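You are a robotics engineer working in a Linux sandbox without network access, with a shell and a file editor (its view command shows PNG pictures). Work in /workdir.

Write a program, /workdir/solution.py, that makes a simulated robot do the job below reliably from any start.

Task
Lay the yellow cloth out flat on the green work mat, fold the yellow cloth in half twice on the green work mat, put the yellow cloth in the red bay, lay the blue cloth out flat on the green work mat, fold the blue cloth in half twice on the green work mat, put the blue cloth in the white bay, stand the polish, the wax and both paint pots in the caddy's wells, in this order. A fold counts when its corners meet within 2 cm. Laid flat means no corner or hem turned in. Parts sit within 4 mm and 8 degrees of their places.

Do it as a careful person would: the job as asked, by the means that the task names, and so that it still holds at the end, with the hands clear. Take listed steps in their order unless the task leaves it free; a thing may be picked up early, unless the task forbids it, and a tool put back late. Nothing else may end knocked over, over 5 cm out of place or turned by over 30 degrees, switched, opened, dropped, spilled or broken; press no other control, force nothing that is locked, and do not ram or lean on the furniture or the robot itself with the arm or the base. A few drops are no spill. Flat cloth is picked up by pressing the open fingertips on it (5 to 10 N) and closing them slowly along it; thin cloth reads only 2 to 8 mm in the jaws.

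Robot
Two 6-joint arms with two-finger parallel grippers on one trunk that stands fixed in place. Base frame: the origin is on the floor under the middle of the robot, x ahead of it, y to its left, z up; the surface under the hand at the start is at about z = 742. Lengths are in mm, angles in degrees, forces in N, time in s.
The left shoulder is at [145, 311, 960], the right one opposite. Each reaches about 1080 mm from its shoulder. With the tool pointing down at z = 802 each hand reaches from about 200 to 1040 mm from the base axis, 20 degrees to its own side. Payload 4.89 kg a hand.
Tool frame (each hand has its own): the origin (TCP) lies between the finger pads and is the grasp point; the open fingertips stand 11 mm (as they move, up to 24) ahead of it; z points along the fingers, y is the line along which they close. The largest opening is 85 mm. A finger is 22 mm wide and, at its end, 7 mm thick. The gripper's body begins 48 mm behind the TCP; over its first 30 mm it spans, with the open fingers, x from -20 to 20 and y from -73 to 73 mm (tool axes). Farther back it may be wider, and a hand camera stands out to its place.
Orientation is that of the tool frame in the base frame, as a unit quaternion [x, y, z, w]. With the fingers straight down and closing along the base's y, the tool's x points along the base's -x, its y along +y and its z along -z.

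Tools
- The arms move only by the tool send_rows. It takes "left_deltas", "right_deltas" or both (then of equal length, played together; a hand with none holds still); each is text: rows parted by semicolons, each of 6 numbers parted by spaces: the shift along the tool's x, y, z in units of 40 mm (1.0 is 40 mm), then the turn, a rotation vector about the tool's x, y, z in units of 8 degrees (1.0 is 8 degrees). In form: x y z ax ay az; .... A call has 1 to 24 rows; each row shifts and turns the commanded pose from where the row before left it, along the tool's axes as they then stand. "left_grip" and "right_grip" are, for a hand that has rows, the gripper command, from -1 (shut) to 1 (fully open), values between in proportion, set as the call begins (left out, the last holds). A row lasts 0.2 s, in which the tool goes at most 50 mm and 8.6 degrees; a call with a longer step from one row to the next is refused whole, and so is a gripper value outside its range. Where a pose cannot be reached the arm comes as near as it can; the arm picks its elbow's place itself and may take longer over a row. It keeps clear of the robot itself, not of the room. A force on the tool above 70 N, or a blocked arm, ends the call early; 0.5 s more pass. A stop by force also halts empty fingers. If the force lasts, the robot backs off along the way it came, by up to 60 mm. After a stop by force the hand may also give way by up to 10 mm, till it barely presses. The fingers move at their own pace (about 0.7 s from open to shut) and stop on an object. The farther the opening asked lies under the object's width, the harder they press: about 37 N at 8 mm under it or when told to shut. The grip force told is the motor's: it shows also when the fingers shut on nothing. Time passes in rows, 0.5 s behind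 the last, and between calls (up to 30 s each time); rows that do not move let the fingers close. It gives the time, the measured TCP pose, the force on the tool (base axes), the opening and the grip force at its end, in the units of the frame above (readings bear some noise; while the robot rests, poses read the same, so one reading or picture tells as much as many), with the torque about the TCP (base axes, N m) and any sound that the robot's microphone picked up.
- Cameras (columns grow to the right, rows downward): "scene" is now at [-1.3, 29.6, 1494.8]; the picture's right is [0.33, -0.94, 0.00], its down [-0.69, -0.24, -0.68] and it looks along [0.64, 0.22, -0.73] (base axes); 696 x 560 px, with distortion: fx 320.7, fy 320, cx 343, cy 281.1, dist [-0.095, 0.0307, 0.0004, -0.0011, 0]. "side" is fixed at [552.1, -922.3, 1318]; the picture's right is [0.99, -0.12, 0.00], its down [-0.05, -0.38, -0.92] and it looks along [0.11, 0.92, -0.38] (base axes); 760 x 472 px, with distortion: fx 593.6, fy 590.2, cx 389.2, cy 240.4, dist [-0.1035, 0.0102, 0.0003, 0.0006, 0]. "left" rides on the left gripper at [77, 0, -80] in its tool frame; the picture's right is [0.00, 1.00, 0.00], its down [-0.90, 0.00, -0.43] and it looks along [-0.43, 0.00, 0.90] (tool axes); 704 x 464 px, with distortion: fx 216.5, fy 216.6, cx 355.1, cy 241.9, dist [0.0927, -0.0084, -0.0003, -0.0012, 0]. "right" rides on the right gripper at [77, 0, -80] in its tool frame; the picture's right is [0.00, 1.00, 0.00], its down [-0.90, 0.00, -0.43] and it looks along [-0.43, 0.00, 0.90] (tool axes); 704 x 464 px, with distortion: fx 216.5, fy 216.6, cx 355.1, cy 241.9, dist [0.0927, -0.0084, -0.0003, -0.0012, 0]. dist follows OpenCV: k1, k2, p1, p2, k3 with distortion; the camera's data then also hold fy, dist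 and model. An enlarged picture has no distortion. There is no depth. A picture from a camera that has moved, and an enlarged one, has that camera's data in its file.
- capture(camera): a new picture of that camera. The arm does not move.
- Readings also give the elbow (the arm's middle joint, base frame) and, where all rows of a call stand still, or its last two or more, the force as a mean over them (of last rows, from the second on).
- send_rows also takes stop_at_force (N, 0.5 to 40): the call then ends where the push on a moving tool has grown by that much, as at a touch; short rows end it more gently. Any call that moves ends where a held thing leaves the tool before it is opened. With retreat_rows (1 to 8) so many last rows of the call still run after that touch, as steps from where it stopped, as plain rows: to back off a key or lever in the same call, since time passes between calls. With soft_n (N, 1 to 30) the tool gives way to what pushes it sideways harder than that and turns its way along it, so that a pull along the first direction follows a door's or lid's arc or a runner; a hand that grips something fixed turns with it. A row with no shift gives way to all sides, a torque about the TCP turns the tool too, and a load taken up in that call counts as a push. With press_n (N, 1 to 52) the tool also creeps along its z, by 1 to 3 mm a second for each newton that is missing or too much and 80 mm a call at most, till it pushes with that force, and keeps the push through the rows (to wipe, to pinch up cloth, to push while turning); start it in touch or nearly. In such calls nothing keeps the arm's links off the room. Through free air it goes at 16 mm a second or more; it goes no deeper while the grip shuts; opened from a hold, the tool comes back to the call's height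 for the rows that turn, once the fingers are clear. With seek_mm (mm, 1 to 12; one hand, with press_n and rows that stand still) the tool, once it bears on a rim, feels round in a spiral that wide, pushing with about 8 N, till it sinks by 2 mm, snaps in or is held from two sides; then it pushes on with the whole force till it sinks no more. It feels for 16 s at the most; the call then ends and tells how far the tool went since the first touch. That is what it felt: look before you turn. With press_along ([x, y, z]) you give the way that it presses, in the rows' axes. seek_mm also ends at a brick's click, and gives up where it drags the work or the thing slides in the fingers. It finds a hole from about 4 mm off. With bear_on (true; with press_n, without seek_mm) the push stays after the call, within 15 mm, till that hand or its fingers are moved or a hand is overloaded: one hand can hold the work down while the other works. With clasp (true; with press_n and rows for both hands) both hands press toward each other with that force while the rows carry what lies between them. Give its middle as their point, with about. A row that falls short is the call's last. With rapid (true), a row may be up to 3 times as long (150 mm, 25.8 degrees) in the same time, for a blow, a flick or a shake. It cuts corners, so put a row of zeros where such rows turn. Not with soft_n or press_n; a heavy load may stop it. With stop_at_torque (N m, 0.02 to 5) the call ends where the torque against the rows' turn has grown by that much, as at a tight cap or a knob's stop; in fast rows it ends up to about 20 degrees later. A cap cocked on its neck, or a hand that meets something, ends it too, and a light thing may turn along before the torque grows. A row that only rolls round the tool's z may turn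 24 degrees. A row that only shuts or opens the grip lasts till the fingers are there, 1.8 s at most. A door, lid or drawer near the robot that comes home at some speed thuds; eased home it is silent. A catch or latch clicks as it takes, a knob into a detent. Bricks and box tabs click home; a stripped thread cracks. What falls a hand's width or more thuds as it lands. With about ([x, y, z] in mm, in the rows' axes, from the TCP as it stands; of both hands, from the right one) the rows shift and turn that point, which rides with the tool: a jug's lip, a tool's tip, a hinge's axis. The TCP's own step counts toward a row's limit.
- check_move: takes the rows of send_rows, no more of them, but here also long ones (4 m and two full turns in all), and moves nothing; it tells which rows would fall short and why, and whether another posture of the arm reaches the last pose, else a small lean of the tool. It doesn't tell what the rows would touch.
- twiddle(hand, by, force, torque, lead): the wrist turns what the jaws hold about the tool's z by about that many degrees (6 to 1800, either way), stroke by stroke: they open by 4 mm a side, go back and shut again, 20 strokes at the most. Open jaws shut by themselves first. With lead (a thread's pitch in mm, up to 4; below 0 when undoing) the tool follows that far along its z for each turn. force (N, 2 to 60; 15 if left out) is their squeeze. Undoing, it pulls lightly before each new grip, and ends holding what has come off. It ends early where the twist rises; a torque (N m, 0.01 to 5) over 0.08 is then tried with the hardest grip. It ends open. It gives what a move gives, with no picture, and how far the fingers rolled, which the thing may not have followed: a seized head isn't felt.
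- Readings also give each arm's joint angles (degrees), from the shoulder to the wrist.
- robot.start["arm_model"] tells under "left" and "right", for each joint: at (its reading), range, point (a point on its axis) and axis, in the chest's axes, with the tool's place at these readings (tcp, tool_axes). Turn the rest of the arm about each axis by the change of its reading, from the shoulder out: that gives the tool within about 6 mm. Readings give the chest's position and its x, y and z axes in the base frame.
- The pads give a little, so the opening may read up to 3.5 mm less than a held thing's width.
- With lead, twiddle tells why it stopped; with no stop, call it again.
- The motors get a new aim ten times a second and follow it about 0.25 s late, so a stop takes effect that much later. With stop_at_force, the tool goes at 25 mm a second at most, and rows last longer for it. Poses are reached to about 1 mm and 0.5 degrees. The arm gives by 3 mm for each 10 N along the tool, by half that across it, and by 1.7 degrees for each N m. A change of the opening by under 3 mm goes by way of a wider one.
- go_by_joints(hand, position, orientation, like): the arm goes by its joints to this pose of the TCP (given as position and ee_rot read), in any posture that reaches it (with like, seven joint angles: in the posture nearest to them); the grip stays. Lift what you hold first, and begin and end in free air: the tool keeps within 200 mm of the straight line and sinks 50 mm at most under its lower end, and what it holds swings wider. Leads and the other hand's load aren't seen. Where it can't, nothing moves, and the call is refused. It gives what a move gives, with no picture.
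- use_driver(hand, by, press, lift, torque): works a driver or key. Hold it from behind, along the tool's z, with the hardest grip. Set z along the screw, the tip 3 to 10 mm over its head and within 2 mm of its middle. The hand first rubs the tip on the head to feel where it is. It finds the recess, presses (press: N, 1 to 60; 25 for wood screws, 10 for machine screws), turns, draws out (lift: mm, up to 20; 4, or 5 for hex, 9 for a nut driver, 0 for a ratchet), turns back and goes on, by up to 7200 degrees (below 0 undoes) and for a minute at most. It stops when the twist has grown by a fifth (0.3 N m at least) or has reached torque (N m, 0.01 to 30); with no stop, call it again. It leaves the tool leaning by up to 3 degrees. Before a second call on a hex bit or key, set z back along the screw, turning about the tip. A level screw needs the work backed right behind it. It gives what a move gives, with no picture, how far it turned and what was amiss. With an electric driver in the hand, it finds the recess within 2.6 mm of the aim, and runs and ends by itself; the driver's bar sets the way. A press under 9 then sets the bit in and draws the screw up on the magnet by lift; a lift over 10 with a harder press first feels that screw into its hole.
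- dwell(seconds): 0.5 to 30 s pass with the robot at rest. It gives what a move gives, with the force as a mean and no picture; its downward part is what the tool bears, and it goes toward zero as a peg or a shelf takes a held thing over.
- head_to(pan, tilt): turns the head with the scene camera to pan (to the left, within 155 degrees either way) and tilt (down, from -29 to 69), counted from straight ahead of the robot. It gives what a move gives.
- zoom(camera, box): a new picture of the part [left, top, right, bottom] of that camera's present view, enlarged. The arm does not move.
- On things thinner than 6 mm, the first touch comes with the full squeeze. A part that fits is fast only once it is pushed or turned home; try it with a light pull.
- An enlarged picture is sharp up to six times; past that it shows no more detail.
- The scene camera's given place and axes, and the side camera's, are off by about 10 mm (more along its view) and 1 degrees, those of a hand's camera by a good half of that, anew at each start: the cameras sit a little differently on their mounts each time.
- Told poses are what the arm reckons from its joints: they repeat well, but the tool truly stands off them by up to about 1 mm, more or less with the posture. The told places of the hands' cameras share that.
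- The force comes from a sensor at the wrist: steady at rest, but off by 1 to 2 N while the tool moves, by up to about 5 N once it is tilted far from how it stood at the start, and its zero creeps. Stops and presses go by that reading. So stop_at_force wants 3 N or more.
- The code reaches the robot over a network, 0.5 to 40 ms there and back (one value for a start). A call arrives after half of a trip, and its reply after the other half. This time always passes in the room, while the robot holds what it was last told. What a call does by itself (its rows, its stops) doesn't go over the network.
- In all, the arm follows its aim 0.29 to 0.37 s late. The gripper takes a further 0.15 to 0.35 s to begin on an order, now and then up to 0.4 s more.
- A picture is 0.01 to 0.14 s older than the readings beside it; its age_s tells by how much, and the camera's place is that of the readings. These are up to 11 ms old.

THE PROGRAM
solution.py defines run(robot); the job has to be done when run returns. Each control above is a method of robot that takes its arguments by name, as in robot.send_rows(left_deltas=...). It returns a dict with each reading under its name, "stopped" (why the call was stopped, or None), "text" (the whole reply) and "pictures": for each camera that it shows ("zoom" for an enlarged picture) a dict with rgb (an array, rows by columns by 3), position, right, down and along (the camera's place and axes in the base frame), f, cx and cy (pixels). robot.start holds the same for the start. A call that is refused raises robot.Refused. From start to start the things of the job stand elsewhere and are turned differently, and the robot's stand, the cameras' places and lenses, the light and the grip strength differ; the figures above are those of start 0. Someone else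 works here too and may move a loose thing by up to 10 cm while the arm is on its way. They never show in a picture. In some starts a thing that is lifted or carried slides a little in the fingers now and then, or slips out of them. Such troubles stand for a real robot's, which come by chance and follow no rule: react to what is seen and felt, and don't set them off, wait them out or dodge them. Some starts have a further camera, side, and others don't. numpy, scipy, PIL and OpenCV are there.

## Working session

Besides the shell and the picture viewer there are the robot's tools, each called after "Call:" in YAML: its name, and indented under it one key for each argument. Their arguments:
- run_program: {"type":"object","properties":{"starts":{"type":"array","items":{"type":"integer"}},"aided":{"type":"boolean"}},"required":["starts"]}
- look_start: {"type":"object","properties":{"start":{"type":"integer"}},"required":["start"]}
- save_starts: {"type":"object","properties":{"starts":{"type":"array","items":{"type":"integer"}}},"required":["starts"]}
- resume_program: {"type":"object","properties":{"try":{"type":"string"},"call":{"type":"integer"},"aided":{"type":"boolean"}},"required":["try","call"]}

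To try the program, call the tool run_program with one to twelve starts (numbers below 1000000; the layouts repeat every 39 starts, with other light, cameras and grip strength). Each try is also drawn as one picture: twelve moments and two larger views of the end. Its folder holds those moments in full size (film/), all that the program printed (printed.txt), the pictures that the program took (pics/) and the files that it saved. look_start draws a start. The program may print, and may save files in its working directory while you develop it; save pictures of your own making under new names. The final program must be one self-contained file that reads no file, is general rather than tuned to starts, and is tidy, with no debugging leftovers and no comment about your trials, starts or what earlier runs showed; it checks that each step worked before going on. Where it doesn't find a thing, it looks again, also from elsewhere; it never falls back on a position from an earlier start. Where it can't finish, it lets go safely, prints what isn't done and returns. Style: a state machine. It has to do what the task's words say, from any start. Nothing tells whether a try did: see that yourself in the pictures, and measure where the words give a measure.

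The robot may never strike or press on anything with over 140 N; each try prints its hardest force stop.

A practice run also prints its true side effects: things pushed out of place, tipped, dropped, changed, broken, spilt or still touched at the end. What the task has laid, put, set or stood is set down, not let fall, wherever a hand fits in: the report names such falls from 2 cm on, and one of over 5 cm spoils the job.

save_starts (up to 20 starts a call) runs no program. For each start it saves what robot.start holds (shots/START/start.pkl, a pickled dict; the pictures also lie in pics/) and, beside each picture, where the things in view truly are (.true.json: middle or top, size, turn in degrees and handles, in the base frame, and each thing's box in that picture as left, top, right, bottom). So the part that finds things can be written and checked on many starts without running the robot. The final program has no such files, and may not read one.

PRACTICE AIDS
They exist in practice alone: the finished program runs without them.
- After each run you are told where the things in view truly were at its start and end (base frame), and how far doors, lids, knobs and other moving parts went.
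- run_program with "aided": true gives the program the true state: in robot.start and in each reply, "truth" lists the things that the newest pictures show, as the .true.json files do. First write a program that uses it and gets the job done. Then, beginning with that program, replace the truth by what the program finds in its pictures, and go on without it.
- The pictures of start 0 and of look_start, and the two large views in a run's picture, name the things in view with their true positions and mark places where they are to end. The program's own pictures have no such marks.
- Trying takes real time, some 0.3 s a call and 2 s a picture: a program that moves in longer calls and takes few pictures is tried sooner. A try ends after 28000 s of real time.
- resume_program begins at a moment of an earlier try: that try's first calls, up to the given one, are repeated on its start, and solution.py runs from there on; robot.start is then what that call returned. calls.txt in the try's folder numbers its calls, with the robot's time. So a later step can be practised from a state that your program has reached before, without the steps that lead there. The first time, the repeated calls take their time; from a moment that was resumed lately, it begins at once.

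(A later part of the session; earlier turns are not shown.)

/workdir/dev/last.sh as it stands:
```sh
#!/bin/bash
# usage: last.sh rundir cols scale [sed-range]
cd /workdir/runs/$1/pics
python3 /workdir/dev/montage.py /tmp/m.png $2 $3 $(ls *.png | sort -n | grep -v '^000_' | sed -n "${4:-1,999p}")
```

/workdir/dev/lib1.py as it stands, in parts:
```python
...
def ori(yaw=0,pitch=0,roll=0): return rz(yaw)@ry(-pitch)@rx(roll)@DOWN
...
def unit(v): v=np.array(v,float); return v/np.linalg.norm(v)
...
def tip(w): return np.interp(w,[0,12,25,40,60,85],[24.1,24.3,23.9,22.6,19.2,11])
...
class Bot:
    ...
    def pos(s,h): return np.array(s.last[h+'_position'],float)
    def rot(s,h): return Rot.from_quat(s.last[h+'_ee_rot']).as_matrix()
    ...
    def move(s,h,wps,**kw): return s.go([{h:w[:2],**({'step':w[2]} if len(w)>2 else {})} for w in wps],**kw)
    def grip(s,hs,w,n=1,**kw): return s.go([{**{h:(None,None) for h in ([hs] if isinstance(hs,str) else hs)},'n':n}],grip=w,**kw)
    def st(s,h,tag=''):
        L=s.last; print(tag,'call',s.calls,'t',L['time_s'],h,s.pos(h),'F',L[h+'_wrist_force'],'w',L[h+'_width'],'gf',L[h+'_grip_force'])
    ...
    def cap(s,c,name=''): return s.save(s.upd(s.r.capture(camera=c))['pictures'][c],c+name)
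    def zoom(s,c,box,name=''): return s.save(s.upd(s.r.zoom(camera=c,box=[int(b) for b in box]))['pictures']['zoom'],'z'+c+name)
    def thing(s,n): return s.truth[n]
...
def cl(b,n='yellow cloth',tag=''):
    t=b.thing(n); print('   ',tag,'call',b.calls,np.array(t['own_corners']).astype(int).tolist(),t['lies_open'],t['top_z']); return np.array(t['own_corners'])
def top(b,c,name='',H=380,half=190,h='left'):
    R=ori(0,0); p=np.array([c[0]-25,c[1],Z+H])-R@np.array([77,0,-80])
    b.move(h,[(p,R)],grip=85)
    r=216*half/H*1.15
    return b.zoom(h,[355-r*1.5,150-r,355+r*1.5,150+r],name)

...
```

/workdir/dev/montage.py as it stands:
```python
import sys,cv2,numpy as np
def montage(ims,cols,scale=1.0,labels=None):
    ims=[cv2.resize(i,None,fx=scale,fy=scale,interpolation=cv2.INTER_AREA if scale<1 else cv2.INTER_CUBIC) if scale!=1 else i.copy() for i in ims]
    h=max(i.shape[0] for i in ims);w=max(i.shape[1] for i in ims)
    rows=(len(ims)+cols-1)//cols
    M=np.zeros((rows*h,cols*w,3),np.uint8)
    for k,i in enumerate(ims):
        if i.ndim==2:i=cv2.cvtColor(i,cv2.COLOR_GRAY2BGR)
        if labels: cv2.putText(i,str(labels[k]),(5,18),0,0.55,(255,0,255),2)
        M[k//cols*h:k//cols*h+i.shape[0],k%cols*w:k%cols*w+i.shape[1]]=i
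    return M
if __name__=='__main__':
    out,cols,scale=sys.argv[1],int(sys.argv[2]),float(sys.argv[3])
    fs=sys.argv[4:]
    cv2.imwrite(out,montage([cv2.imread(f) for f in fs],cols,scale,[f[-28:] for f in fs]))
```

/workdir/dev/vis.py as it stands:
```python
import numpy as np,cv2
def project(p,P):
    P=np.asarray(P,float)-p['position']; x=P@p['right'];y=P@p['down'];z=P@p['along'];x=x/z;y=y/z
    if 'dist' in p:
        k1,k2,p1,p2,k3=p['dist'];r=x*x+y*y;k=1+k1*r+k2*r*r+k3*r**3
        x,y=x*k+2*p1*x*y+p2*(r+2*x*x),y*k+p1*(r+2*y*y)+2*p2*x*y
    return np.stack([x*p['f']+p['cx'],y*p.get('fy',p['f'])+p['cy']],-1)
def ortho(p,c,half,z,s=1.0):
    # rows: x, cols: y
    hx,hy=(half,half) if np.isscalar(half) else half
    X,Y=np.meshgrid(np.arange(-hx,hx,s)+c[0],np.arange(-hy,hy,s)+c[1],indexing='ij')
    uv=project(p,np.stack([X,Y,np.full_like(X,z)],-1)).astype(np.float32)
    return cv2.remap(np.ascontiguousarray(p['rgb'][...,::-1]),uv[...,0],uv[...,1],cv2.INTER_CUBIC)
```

Call:
resume_program:
  try: "005_start6"
  call: 12
  aided: true

```text
start 6: the program ran to its end; ended at 64 s after 22 calls; force stops 0; side effects: none; picture: runs/007_start6/film.png
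truly, at the start (base frame, mm): yellow cloth middle [445.0, 548.0, 756.0], its own corners [[378.0, 620.0, 741.0], [410.0, 542.0, 741.0], [470.0, 459.0, 741.0], [565.0, 569.0, 742.0]], 29% lying open; green work mat top [540.0, 145.0, 742.0], turned -90.0 degrees; red bay top [439.0, -47.0, 746.0], turned -90.0 degrees; blue cloth middle [748.0, 534.0, 754.0], its own corners [[639.0, 558.0, 741.0], [714.0, 497.0, 753.0], [859.0, 456.0, 741.0], [760.0, 634.0, 741.0]], 35% lying open; white bay top [667.0, -47.0, 746.0], turned -90.0 degrees; polish bottle middle [725.0, 375.0, 786.0], turned -119.0 degrees; wax tin middle [653.0, 173.0, 760.0], turned -26.0 degrees; paint pot middle [712.0, 249.0, 762.0], turned 156.0 degrees; paint pot middle [625.0, 79.0, 762.0], turned 110.0 degrees; polishing caddy middle [553.0, -47.0, 752.0], turned -90.0 degrees
truly, at the end (base frame, mm): yellow cloth middle [428.0, 204.0, 745.0], its own corners [[309.0, 101.0, 743.0], [331.0, 323.0, 743.0], [556.0, 326.0, 743.0], [520.0, 88.0, 766.0]], 84% lying open; green work mat top [540.0, 145.0, 742.0], turned -90.0 degrees; red bay top [439.0, -47.0, 746.0], turned -90.0 degrees; blue cloth middle [748.0, 534.0, 754.0], its own corners [[639.0, 558.0, 741.0], [714.0, 497.0, 753.0], [859.0, 456.0, 741.0], [760.0, 634.0, 741.0]], 35% lying open; white bay top [667.0, -47.0, 746.0], turned -90.0 degrees; polish bottle middle [725.0, 375.0, 786.0], turned -119.0 degrees; wax tin middle [653.0, 173.0, 760.0], turned -26.0 degrees; paint pot middle [712.0, 249.0, 762.0], turned 156.0 degrees; paint pot middle [625.0, 79.0, 762.0], turned 110.0 degrees; polishing caddy middle [553.0, -47.0, 752.0], turned -90.0 degrees; instruction sheet middle [435.0, -300.0, 750.0], its own corners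 [[323.0, -237.0, 750.0], [338.0, -385.0, 750.0], [547.0, -363.0, 750.0], [532.0, -215.0, 750.0]], 100% lying open; parts scale tare button middle [629.0, -455.0, 769.0], slid to -0.0 (shut 0.0, open 2.0); parts scale middle [715.0, -400.0, 759.0], turned -90.0 degrees
truly, parts that move: parts scale tare button slides from 0 (shut) to 2 (open) mm: -0 at the start, -0 to -0 on the way, -0 at the end
     call 1 [[346, 223, 743], [472, 312, 749], [418, 225, 746], [440, 115, 745]] 0.5 772.0
press call 3 t 29.3 right [366.  210.6 763.6] F [0.6, -1.4, 6.8] w 51.6 gf 1.7
shut call 4 t 31.6 right [366.4 210.7 767.7] F [2.3, 0.7, 7.4] w 9.6 gf 21.2
     call 5 [[363, 222, 761], [451, 316, 748], [401, 224, 745], [432, 118, 745]] 0.48 771.0
press call 7 t 38.0 left [452.1 298.8 765.4] F [-1.3, -1.6, 9.0] w 37.2 gf 1.0
shut call 8 t 40.0 left [452.5 298.8 767.3] F [1.0, -1.8, 7.4] w 2.0 gf 22.0
 call 10 t 44.2 left [ 560.4  309.7 1052.7] F [-0.5, -0.6, 0.0] w 2.0 gf 22.1
 call 10 t 44.2 right [ 559.8  121.  1052. ] F [-0.4, 0.3, -0.5] w 9.2 gf 20.4
 call 11 t 46.1 left [ 560.5  316.5 1052.5] F [0.3, -0.7, -0.1] w 2.0 gf 22.2
 call 11 t 46.1 right [ 559.9  113.4 1051.9] F [-0.4, 1.0, -0.4] w 9.2 gf 20.3
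 call 12 t 47.0 left [ 559.5  321.  1052.3] F [-0.1, -3.8, -0.2] w 2.0 gf 22.0
 call 12 t 47.0 right [ 559.6  109.7 1051.9] F [-0.2, 4.1, -0.9] w 9.6 gf 21.1
 call 13 t 47.9 left [ 559.6  323.2 1052.4] F [0.2, -9.1, -0.5] w 2.0 gf 21.8
 call 13 t 47.9 right [ 559.7  106.9 1052.8] F [-0.1, 9.0, -0.5] w 9.6 gf 20.9
    hang call 14 [[557, 118, 1046], [560, 320, 1048], [546, 317, 805], [574, 88, 821]] 0.09 1048.0
    laid call 22 [[309, 101, 743], [331, 323, 743], [556, 326, 743], [520, 88, 766]] 0.84 766.0
```

```bash
cd /workdir; dev/last.sh $(ls runs | tail -1) 3 0.8 '3,99p'
```

```text
(no output)
```

View /tmp/m.png

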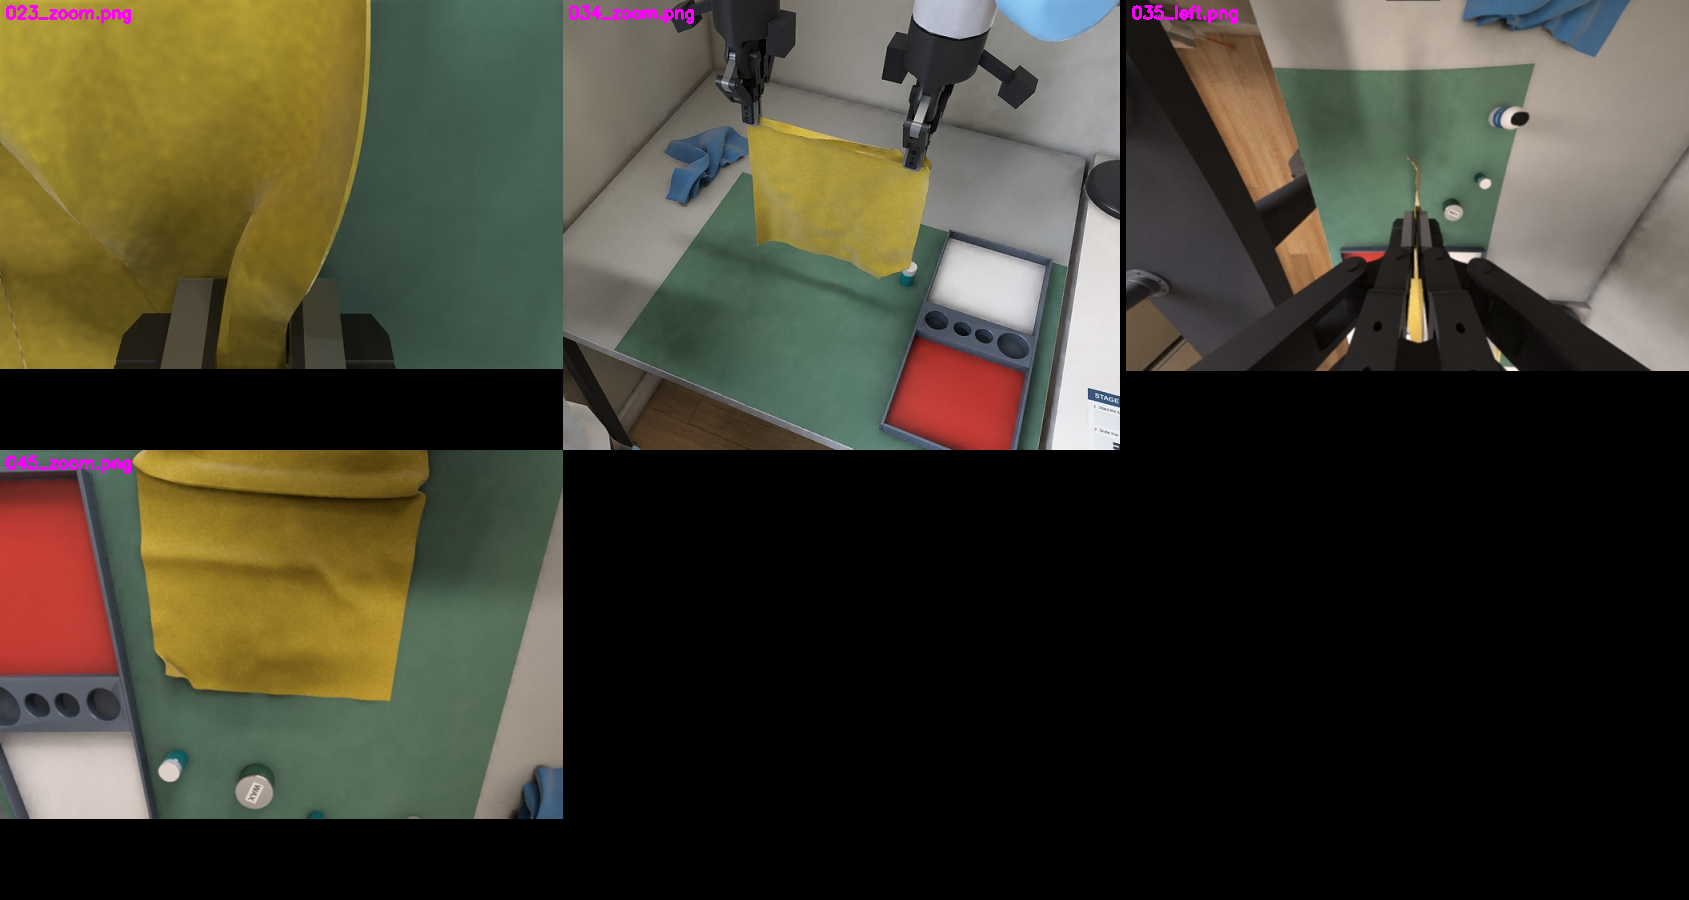

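```bash
cd /workdir; tail -3 runs/007_start6/calls.txt; cat dev/vis.py >> dev/lib1.py; cat >> dev/lib1.py <<'E'
def campose(b,h):
    R=b.rot(h); a=np.radians(25.5)
    return dict(position=b.pos(h)+R@[77,0,-80],right=R@[0,1,0],down=R@[-np.cos(a),0,-np.sin(a)],along=R@[-np.sin(a),0,np.cos(a)],f=216.5,cx=355,cy=242,dist=[0.0927,-0.0084,0,0,0])
def closeup(b,h,P,half=40,name=''):
    c=campose(b,h); u=project(c,P); r=max(20,216*half/((np.array(P)-c['position'])@c['along']))
    return b.zoom(h,[max(0,u[0]-1.5*r),max(0,u[1]-r),min(704,u[0]+1.5*r),min(464,u[1]+r)],name)
E
cat > dev/e5.py <<'E'
def run(robot):
    b=Bot(robot); N='yellow cloth'; b.cap('left'); m=np.array(b.thing('green work mat')['top'])
    C=cl(b)
    b.move('left',[([C[3,0]+60,C[3,1]+10,860],ori(0))])
    closeup(b,'left',C[3]+[-5,5,-10],35)
    closeup(b,'right',C[3]+[-5,5,-10],35)
    closeup(b,'right',C[0]+[40,0,0],45)
    b.move('left',[([C[3,0]-60,C[3,1]+80,860],ori(-45))])
    closeup(b,'left',C[3]+[-5,5,-10],35)
    robot.dwell(seconds=10)
    top(b,[420,210]); cl(b)
E
cat dev/lib1.py dev/e5.py > solution.py
```

```text
32 60.8 s send_rows
33 63.9 s send_rows
34 64.0 s zoom
```

Call:
resume_program:
  try: "007_start6"
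  call: 34
  aided: true

```text
start 6: the program ran to its end; ended at 80 s after 10 calls; force stops 0; side effects: none; picture: runs/008_start6/film.png
truly, at the start (base frame, mm): yellow cloth middle [445.0, 548.0, 756.0], its own corners [[378.0, 620.0, 741.0], [410.0, 542.0, 741.0], [470.0, 459.0, 741.0], [565.0, 569.0, 742.0]], 29% lying open; green work mat top [540.0, 145.0, 742.0], turned -90.0 degrees; red bay top [439.0, -47.0, 746.0], turned -90.0 degrees; blue cloth middle [748.0, 534.0, 754.0], its own corners [[639.0, 558.0, 741.0], [714.0, 497.0, 753.0], [859.0, 456.0, 741.0], [760.0, 634.0, 741.0]], 35% lying open; white bay top [667.0, -47.0, 746.0], turned -90.0 degrees; polish bottle middle [725.0, 375.0, 786.0], turned -119.0 degrees; wax tin middle [653.0, 173.0, 760.0], turned -26.0 degrees; paint pot middle [712.0, 249.0, 762.0], turned 156.0 degrees; paint pot middle [625.0, 79.0, 762.0], turned 110.0 degrees; polishing caddy middle [553.0, -47.0, 752.0], turned -90.0 degrees
truly, at the end (base frame, mm): yellow cloth middle [428.0, 204.0, 745.0], its own corners [[309.0, 101.0, 743.0], [331.0, 323.0, 743.0], [556.0, 326.0, 743.0], [520.0, 88.0, 766.0]], 84% lying open; green work mat top [540.0, 145.0, 742.0], turned -90.0 degrees; red bay top [439.0, -47.0, 746.0], turned -90.0 degrees; blue cloth middle [748.0, 534.0, 754.0], its own corners [[639.0, 558.0, 741.0], [714.0, 497.0, 753.0], [859.0, 456.0, 741.0], [760.0, 634.0, 741.0]], 35% lying open; white bay top [667.0, -47.0, 746.0], turned -90.0 degrees; polish bottle middle [725.0, 375.0, 786.0], turned -119.0 degrees; wax tin middle [653.0, 173.0, 760.0], turned -26.0 degrees; paint pot middle [712.0, 249.0, 762.0], turned 156.0 degrees; paint pot middle [625.0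, 79.0, 762.0], turned 110.0 degrees; polishing caddy middle [553.0, -47.0, 752.0], turned -90.0 degrees; instruction sheet middle [435.0, -300.0, 750.0], its own corners [[323.0, -237.0, 750.0], [338.0, -385.0, 750.0], [547.0, -363.0, 750.0], [532.0, -215.0, 750.0]], 100% lying open; parts scale tare button middle [629.0, -455.0, 769.0], slid to -0.0 (shut 0.0, open 2.0); parts scale middle [715.0, -400.0, 759.0], turned -90.0 degrees
truly, parts that move: parts scale tare button slides from 0 (shut) to 2 (open) mm: -0 at the start, -0 to -0 on the way, -0 at the end
     call 1 [[309, 101, 743], [331, 323, 743], [556, 326, 743], [520, 88, 766]] 0.84 766.0
     call 9 [[309, 101, 743], [331, 323, 743], [556, 326, 743], [520, 88, 766]] 0.84 766.0
```

```bash
cd /workdir; r=$(ls runs | tail -1); ls runs/$r/pics | tail; cd runs/$r/pics; python3 /workdir/dev/montage.py /tmp/m.png 3 0.9 $(ls *.png | sort -n | tail -5)
```

```text
049_zoom.json
049_zoom.png
050_zoom.json
050_zoom.png
052_zoom.json
052_zoom.png
054_zoom.json
054_zoom.png
058_zoom.json
058_zoom.png
```

View /tmp/m.png

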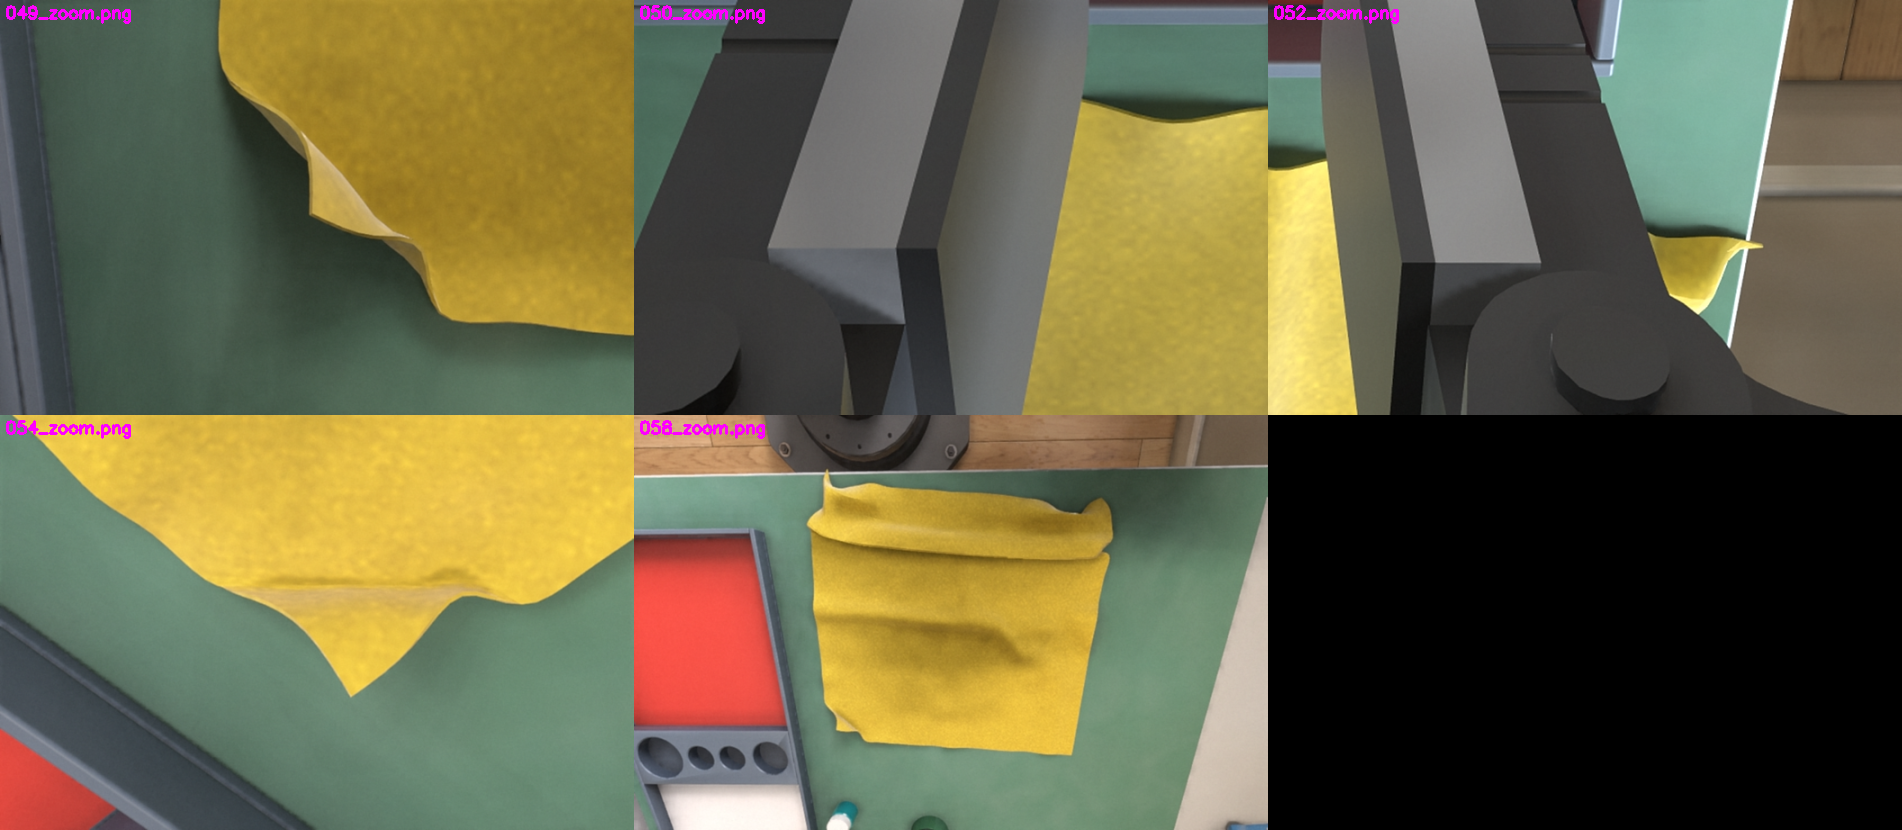

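```bash
cd /workdir; cat > dev/tail.sh <<'E'
#!/bin/bash
# usage: tail.sh n cols scale [run]
r=${4:-$(ls /workdir/runs | tail -1)}; cd /workdir/runs/$r/pics; python3 /workdir/dev/montage.py /tmp/m.png $2 $3 $(ls *.png | sort -n | tail -$1); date
E
chmod +x dev/tail.sh
cat > dev/e5.py <<'E'
def wipe(b,h,a,c,yaw,gap,w=0,**kw):
    z=Z+tip(w)+gap
    b.move(h,[([a[0],a[1],z+50],ori(yaw)),([a[0],a[1],z],None,15),(None,None),([c[0],c[1],z],None,10),([c[0],c[1],z+40],None)],grip=w)
def run(robot):
    b=Bot(robot); N='yellow cloth'; b.cap('left'); m=np.array(b.thing('green work mat')['top'])
    C=cl(b); d=unit([1,-1])
    wipe(b,'left',C[3,:2]-45*d,C[3,:2]+45*d,45,4)
    top(b,[420,210]); C=cl(b)
    wipe(b,'left',C[3,:2]-55*d,C[3,:2]+25*d,45,2.3)
    top(b,[420,210]); C=cl(b)
    # press and slide near the near edge
    b.move('left',[([365,210,Z+70],ori(0)),([365,210,Z+tip(85)+5],None,20)],grip=85)
    b.grip('left',None,3,press_n=3); b.st('left')
    b.move('left',[(b.cmd['left'][0]+[30,0,0],None,8)],press_n=3); b.st('left')
    b.move('left',[(b.cmd['left'][0]+[0,0,50],None)])
    top(b,[420,210]); C=cl(b)
    b.move('left',[([520,210,Z+70],ori(0)),([520,210,Z+tip(85)+5],None,20)],grip=85)
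    b.grip('left',None,3,press_n=3); b.st('left')
    b.move('left',[(b.cmd['left'][0]+[50,0,0],None,8)],press_n=3); b.st('left')
    b.move('left',[(b.cmd['left'][0]+[0,0,50],None)])
    top(b,[450,210]); C=cl(b)
E
cat dev/lib1.py dev/e5.py > solution.py
```

```text
(no output)
```

Call:
resume_program:
  try: "007_start6"
  call: 34
  aided: true

```text
start 6: the program ran to its end; ended at 96 s after 19 calls; force stops 0; side effects: none; picture: runs/009_start6/film.png
truly, at the start (base frame, mm): yellow cloth middle [445.0, 548.0, 756.0], its own corners [[378.0, 620.0, 741.0], [410.0, 542.0, 741.0], [470.0, 459.0, 741.0], [565.0, 569.0, 742.0]], 29% lying open; green work mat top [540.0, 145.0, 742.0], turned -90.0 degrees; red bay top [439.0, -47.0, 746.0], turned -90.0 degrees; blue cloth middle [748.0, 534.0, 754.0], its own corners [[639.0, 558.0, 741.0], [714.0, 497.0, 753.0], [859.0, 456.0, 741.0], [760.0, 634.0, 741.0]], 35% lying open; white bay top [667.0, -47.0, 746.0], turned -90.0 degrees; polish bottle middle [725.0, 375.0, 786.0], turned -119.0 degrees; wax tin middle [653.0, 173.0, 760.0], turned -26.0 degrees; paint pot middle [712.0, 249.0, 762.0], turned 156.0 degrees; paint pot middle [625.0, 79.0, 762.0], turned 110.0 degrees; polishing caddy middle [553.0, -47.0, 752.0], turned -90.0 degrees
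truly, at the end (base frame, mm): yellow cloth middle [541.0, 127.0, 747.0], its own corners [[397.0, 44.0, 745.0], [472.0, 268.0, 754.0], [656.0, 228.0, 743.0], [638.0, 8.0, 774.0]], 75% lying open; green work mat top [540.0, 145.0, 742.0], turned -90.0 degrees; red bay top [442.0, -69.0, 746.0], turned -94.0 degrees; blue cloth middle [748.0, 534.0, 754.0], its own corners [[639.0, 558.0, 741.0], [714.0, 497.0, 753.0], [859.0, 456.0, 741.0], [760.0, 634.0, 741.0]], 35% lying open; white bay top [669.0, -86.0, 746.0], turned -94.0 degrees; polish bottle middle [725.0, 375.0, 786.0], turned -119.0 degrees; wax tin middle [653.0, 173.0, 760.0], turned -26.0 degrees; paint pot middle [712.0, 249.0, 762.0], turned 156.0 degrees; paint pot middle [625.0, 79.0, 762.0], turned 110.0 degrees; polishing caddy middle [555.0, -77.0, 752.0], turned -94.0 degrees; instruction sheet middle [435.0, -300.0, 750.0], its own corners [[323.0, -237.0, 750.0], [338.0, -385.0, 750.0], [547.0, -363.0, 750.0], [532.0, -215.0, 750.0]], 100% lying open; parts scale tare button middle [629.0, -455.0, 769.0], slid to -0.0 (shut 0.0, open 2.0); parts scale middle [715.0, -400.0, 759.0], turned -90.0 degrees
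truly, parts that move: parts scale tare button slides from 0 (shut) to 2 (open) mm: -0 at the start, -0 to -0 on the way, -0 at the end
     call 1 [[309, 101, 743], [331, 323, 743], [556, 326, 743], [520, 88, 766]] 0.84 766.0
     call 4 [[343, 48, 747], [365, 288, 755], [612, 279, 743], [586, 36, 767]] 0.94 769.0
     call 7 [[387, 24, 750], [411, 246, 755], [655, 229, 743], [635, 8, 774]] 0.83 774.0
 call 9 t 82.4 left [365.3 209.2 756.8] F [0.3, 0.1, 0.4] w 85.2 gf 0.0
 call 10 t 84.0 left [394.6 208.6 753.2] F [-0.3, 0.2, -0.1] w 85.2 gf 0.0
     call 13 [[387, 24, 750], [411, 245, 754], [655, 229, 743], [635, 8, 774]] 0.83 774.0
 call 15 t 90.9 left [520.4 210.6 754.9] F [0.1, -0.3, -0.2] w 85.2 gf 0.1
 call 16 t 93.0 left [569.5 210.7 753.7] F [-1.0, 0.1, 2.7] w 85.2 gf 0.0
     call 19 [[397, 44, 745], [472, 268, 754], [656, 228, 743], [638, 8, 774]] 0.75 774.0
```

```bash
cd /workdir; dev/tail.sh 4 2 0.9
```

```text
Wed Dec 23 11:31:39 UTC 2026
```

View /tmp/m.png

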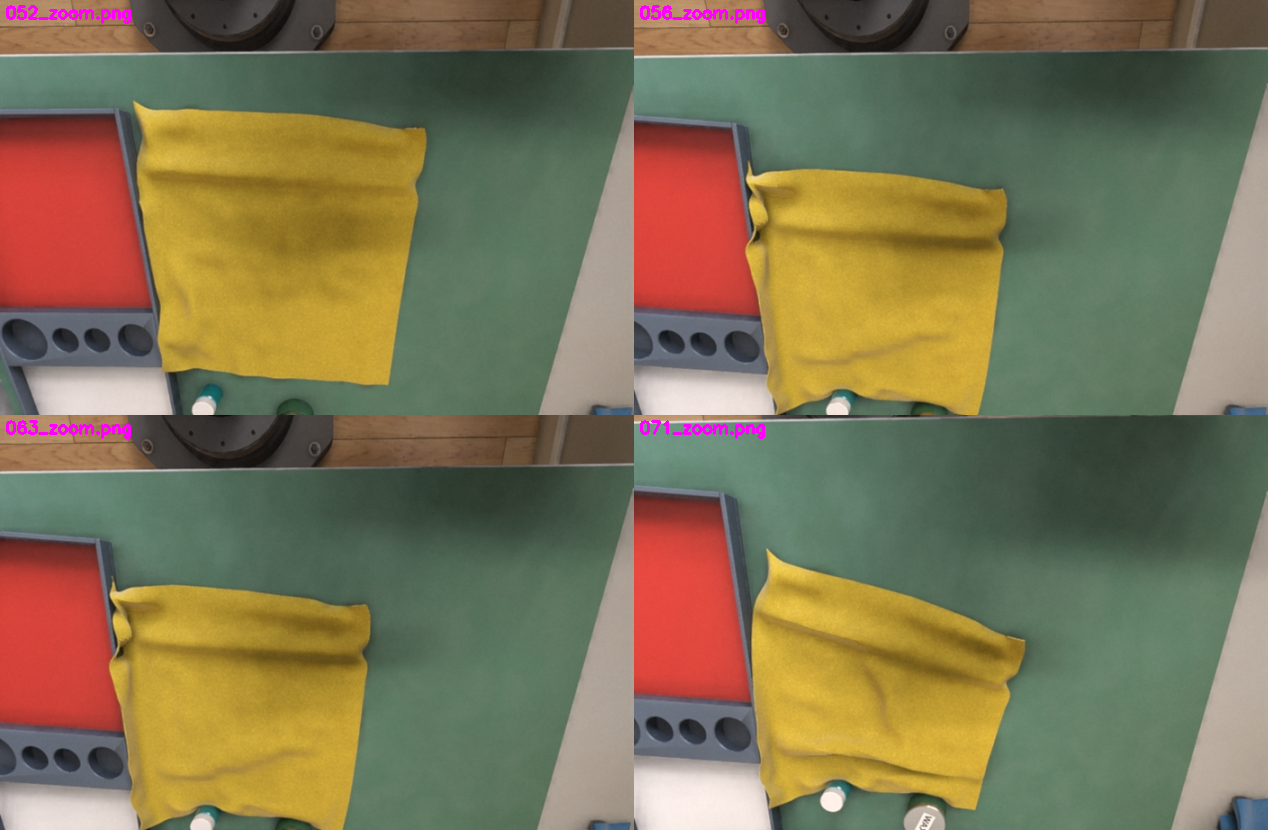

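```bash
cd /workdir; mkdir -p src; cat > src/a_core.py <<'E'
import itertools

import cv2
import numpy as np
from scipy.optimize import least_squares
from scipy.spatial.transform import Rotation

LEFT, RIGHT = "left", "right"
HANDS = (LEFT, RIGHT)
MAT_Z = 742.0
MAT_HALF = np.array([223.0, 305.0])
TIP = 24.0                      # the shut fingertips' lead over the TCP


# ---------------------------------------------------------------- geometry

def norm(v):
    return float(np.linalg.norm(v))


def unit(v):
    return np.asarray(v, float) / max(norm(v), 1e-9)


def bearing(v):
    return float(np.degrees(np.arctan2(v[1], v[0])))


def heading(degrees):
    return np.array([np.cos(np.radians(degrees)), np.sin(np.radians(degrees))])


def across(v):
    """The plane vector turned by a quarter turn to the left."""
    return np.array([-v[1], v[0]])


def wrap(degrees, period=360.0):
    return (degrees + period / 2) % period - period / 2


def turned(points, degrees):
    x = heading(degrees)
    return np.asarray(points, float) @ np.array([x, across(x)])


def at_height(points, height):
    """Plane points as points in space, so high over the mat."""
    points = np.asarray(points, float)
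    z = np.broadcast_to(MAT_Z + height, points.shape[:-1])
    return np.concatenate([points, z[..., None]], axis=-1)


def pose(xy, height, yaw=0.0, pitch=0.0, roll=0.0):
    """A hand's pose: the place of the shut fingertips, their height over the mat, and angles.

    At yaw 0 the fingers close along y and the camera is on the robot's side. Pitch swings the
    fingertips forward about the closing line, roll swings them to the left along it.
    """
    return np.array([xy[0], xy[1], height, yaw, pitch, roll], float)


def raised(p, by):
    return p + np.array([0, 0, by, 0, 0, 0])


def shifted(p, by):
    return p + np.array([by[0], by[1], 0, 0, 0, 0])


DOWNWARD = np.diag([-1.0, 1.0, -1.0])


def tool_frame(p):
    """The TCP and the tool's axes for a pose."""
    axes = Rotation.from_euler("ZYX", [p[3], -p[4], p[5]], degrees=True).as_matrix() @ DOWNWARD
    return at_height(p[:2], p[2]) - TIP * axes[:, 2], axes


def tip_retreat(opening):
    """How far the fingertips stand behind their shut place at this opening."""
    return float(np.interp(opening, [0, 25, 40, 60, 85], [0, 0.1, 1.4, 4.8, 13]))


def arm_shape(hand, p):
    """The arm's azimuth, its stretch from shoulder to wrist, and the wrist housing's place."""
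    side = 1 if hand == LEFT else -1
    shoulder = np.array([60.0, 420.0 * side, 960.0])
    tcp, axes = tool_frame(p)
    wrist = tcp - 242 * axes[:, 2] - shoulder
    azimuth = bearing(wrist) + side * np.degrees(np.arcsin(134 / max(norm(wrist[:2]), 134)))
    lateral = np.append(heading(azimuth + 90), 0)
    housing = wrist + 134 * side * lateral - 100 * unit(np.cross(axes[:, 2], lateral))
    return azimuth, norm(housing), shoulder + housing


# ---------------------------------------------------------------- the arms

class Setback(Exception):
    """A step did not come off; the job goes on from a fresh look."""


class Slipped(Setback):
    """What a hand held has left it."""


class Arms:
    """Moves the hands through poses and keeps the newest readings."""

    def __init__(self, robot):
        self.robot = robot
        self.readings = dict(robot.start)
        self.wall_y = np.inf

    def width(self, hand):
        return self.readings[hand + "_width"]

    def force(self, hand):
        return np.array(self.readings[hand + "_wrist_force"], float)

    def pose(self, hand):
        axes = Rotation.from_quat(self.readings[hand + "_ee_rot"]).as_matrix()
        tips = np.array(self.readings[hand + "_position"]) + TIP * axes[:, 2]
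        yaw, nod, roll = Rotation.from_matrix(axes @ DOWNWARD).as_euler("ZYX", degrees=True)
        p = pose(tips, tips[2] - MAT_Z, yaw, -nod, roll)
        azimuth = arm_shape(hand, p)[0]
        p[3] = azimuth + wrap(yaw - azimuth)
        return p

    def reaches(self, hand, p):
        """Whether the arm gets to the pose, with wrist, fingers and camera clear of the wall."""
        azimuth, stretch, housing = arm_shape(hand, p)
        tcp, axes = tool_frame(p)
        outermost = max(housing[1] + 75, (tcp + axes @ [90, 0, -90])[1] + 40,
                        (tcp - 242 * axes[:, 2])[1] + 70, tcp[1] + 80)
        return 150 < stretch < 805 and abs(p[3] - azimuth) < 160 and outermost < self.wall_y

    def follow(self, stations, step=45.0, opening=None, rest=1, **options):
        """Takes the hands through stations ({hand: pose}, optionally with its own "step").

        Returns why the robot stopped early, if that was asked for; other stops are setbacks.
        """
        hands = [h for h in HANDS if any(h in station for station in stations)]
        tracks = {h: [self.pose(h)] for h in hands}
        for station in stations:
            ends = {h: (tracks[h][-1], station.get(h, tracks[h][-1])) for h in hands}
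            count = max(max(norm(b[:3] - a[:3]) / station.get("step", step),
                            np.abs(b[3:] - a[3:]).sum() / 8.4) for a, b in ends.values())
            for h, (a, b) in ends.items():
                tracks[h].extend(np.linspace(a, b, int(count) + 2)[1:])
        rows = {h: self._rows(track + [track[-1]] * rest) for h, track in tracks.items()}
        return self._send(rows, opening, options)

    def move(self, hand, *poses, **options):
        return self.follow([{hand: p} for p in poses], **options)

    def stay(self, hands, rows=1, opening=None, **options):
        """Holds still, while the fingers move or the tool presses."""
        return self._send({h: [np.zeros(6)] * rows for h in hands}, opening, options)

    @staticmethod
    def _rows(track):
        frames = [tool_frame(p) for p in track]
        return [np.r_[axes.T @ (to - tcp) / 40,
                      Rotation.from_matrix(axes.T @ to_axes).as_rotvec(degrees=True) / 8]
                for (tcp, axes), (to, to_axes) in zip(frames, frames[1:])]

    def _send(self, rows, opening, options):
        for first in range(0, len(next(iter(rows.values()))), 24):
            call = dict(options)
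            for hand, own in rows.items():
                call[hand + "_deltas"] = "; ".join(" ".join(f"{v:.4f}" for v in row)
                                                   for row in own[first:first + 24])
                if opening is not None:
                    call[hand + "_grip"] = float(np.clip(opening / 42.5 - 1, -1, 1))
            reply = self.robot.send_rows(**call)
            self.readings.update(reply)
            why = reply["stopped"]
            if why and "as was asked" in why:
                return why
            if why:
                raise (Slipped if "left the tool" in why else Setback)(why)
        return None


# ---------------------------------------------------------------- pictures

class View:
    """A picture with its camera; mount corrects the told place and axes (mm, degrees)."""

    def __init__(self, picture, mount=np.zeros(6)):
        self.picture = picture
        told = np.column_stack([picture["right"], picture["down"], picture["along"]])
        self.place = np.asarray(picture["position"]) + told @ mount[:3]
        self.axes = told @ Rotation.from_rotvec(mount[3:], degrees=True).as_matrix()
        self.focal = np.array([picture["f"], picture.get("fy", picture["f"])])
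        self.centre = np.array([picture["cx"], picture["cy"]])
        self.dist = np.asarray(picture.get("dist", np.zeros(5)), float)
        self.rgb = np.ascontiguousarray(picture["rgb"])
        self.size = np.array(self.rgb.shape[1::-1])

    def _distort(self, ideal):
        k1, k2, p1, p2, k3 = self.dist
        x, y = ideal[..., 0], ideal[..., 1]
        r2 = np.minimum(x * x + y * y, 5.0)
        gain = 1 + r2 * (k1 + r2 * (k2 + r2 * k3))
        return np.stack([x * gain + 2 * p1 * x * y + p2 * (r2 + 2 * x * x),
                         y * gain + 2 * p2 * x * y + p1 * (r2 + 2 * y * y)], axis=-1)

    def pixels(self, points):
        local = (np.asarray(points, float) - self.place) @ self.axes
        ideal = np.clip(local[..., :2] / np.maximum(local[..., 2:], 1e-3), -20, 20)
        return self._distort(ideal) * self.focal + self.centre

    def ground(self, pixels, height=0.0):
        """Where the pixels' rays meet the level so high over the mat."""
        seen = (np.asarray(pixels, float) - self.centre) / self.focal
        ideal = seen.copy()
        for _ in range(12 if self.dist.any() else 0):
            ideal += 0.8 * (seen - self._distort(ideal))
        rays = ideal @ self.axes[:, :2].T + self.axes[:, 2]
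        drop = np.minimum(rays[..., 2:], -1e-3)
        return self.place[:2] + rays[..., :2] * (MAT_Z + height - self.place[2]) / drop

    def sample(self, points, image=None, outside=0):
        """The picture's values (or those of an image like it) at a 2-D array of points."""
        uv = self.pixels(points).astype(np.float32)
        return cv2.remap(self.rgb if image is None else image, uv[..., 0], uv[..., 1],
                         cv2.INTER_LINEAR, borderValue=outside)
E
cat > dev/dbg.py <<'E'

import pickle, time
np.set_printoptions(suppress=True, precision=1, linewidth=200)
class Spy:
    """dev wrapper: counts calls, keeps truth, saves pictures"""
    def __init__(s, robot):
        s._r=robot; s.start=robot.start; s.Refused=robot.Refused; s.calls=0; s.truth={}; s.last=dict(robot.start); s.pots=[]
        s._note(robot.start,'start')
        if 'left_position' not in s.start:
            s.start=dict(s.dwell(seconds=0.5))
    def _note(s,rep,name):
        s.last.update(rep)
        T=rep.get('truth') or []
        for t in T: s.truth[t['name']]=t
        if T: s.pots=[t for t in T if t['name']=='paint pot'] or s.pots
        for c,p in (rep.get('pictures') or {}).items():
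            d=dict(p); d['rgb']=cv2.imencode('.png',np.ascontiguousarray(p['rgb'][...,::-1]))[1]
            d['truth']=dict(s.truth); d['pots']=s.pots; d['tag']=getattr(s,'tag','') if 'tag' in s.__dict__ else ''
            d['readings']={k:v for k,v in s.last.items() if k.startswith(('left_','right_','time'))}
            pickle.dump(d,open(f'c{s.calls:04d}_{c}.pkl','wb'))
    def __getattr__(s,n):
        f=getattr(s._r,n)
        def g(**kw):
            rep=f(**kw); s.calls+=1; s._note(rep,n); return rep
        return g
    def st(s,h,tag=''):
        L=s.last; print(tag,'c',s.calls,'t',L['time_s'],h[0],L[h+'_position'],'F',L[h+'_wrist_force'],'w',L[h+'_width'])
    def cl(s,n='yellow cloth',tag=''):
        t=s.truth[n]; print('   ',tag,'c',s.calls,np.array(t['own_corners']).astype(int).tolist(),t['lies_open'],t['top_z']); return np.array(t['own_corners'])
E
cat > dev/e6.py <<'E'
def run(robot):
    S=Spy(robot); A=Arms(S); m=np.array(S.truth['green work mat']['top'][:2])
    A.follow([{RIGHT:pose([400,-400],200,60),LEFT:pose(m+[30,120],320,0)}])
    S.capture(camera='left')
    for p in (pose(m+[20,40],320,-75),pose(m+[20,90],320,75),pose(m+[120,140],220,0)):
        A.move(LEFT,p); print(A.pose(LEFT)-p, A.reaches(LEFT,p), arm_shape(LEFT,p)[:2], S.last['left_joint angles'])
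        S.capture(camera='left')
    p=pose(m+[13,-192]+np.array([0,-20]),110,-90)
    A.move(LEFT,p); S.capture(camera='left'); S.zoom(camera='left',box=[190,40,520,260])
    for t in [S.truth['polish bottle'],S.truth['wax tin'],S.pots[0]]:
        p=pose(t['centre'],105,0)
        if not A.reaches(LEFT,p): p[4]=20
        A.move(LEFT,p); S.zoom(camera='left',box=[250,130,460,270])
E
cat src/a_core.py dev/dbg.py dev/e6.py > solution.py
```

```text
(no output)
```

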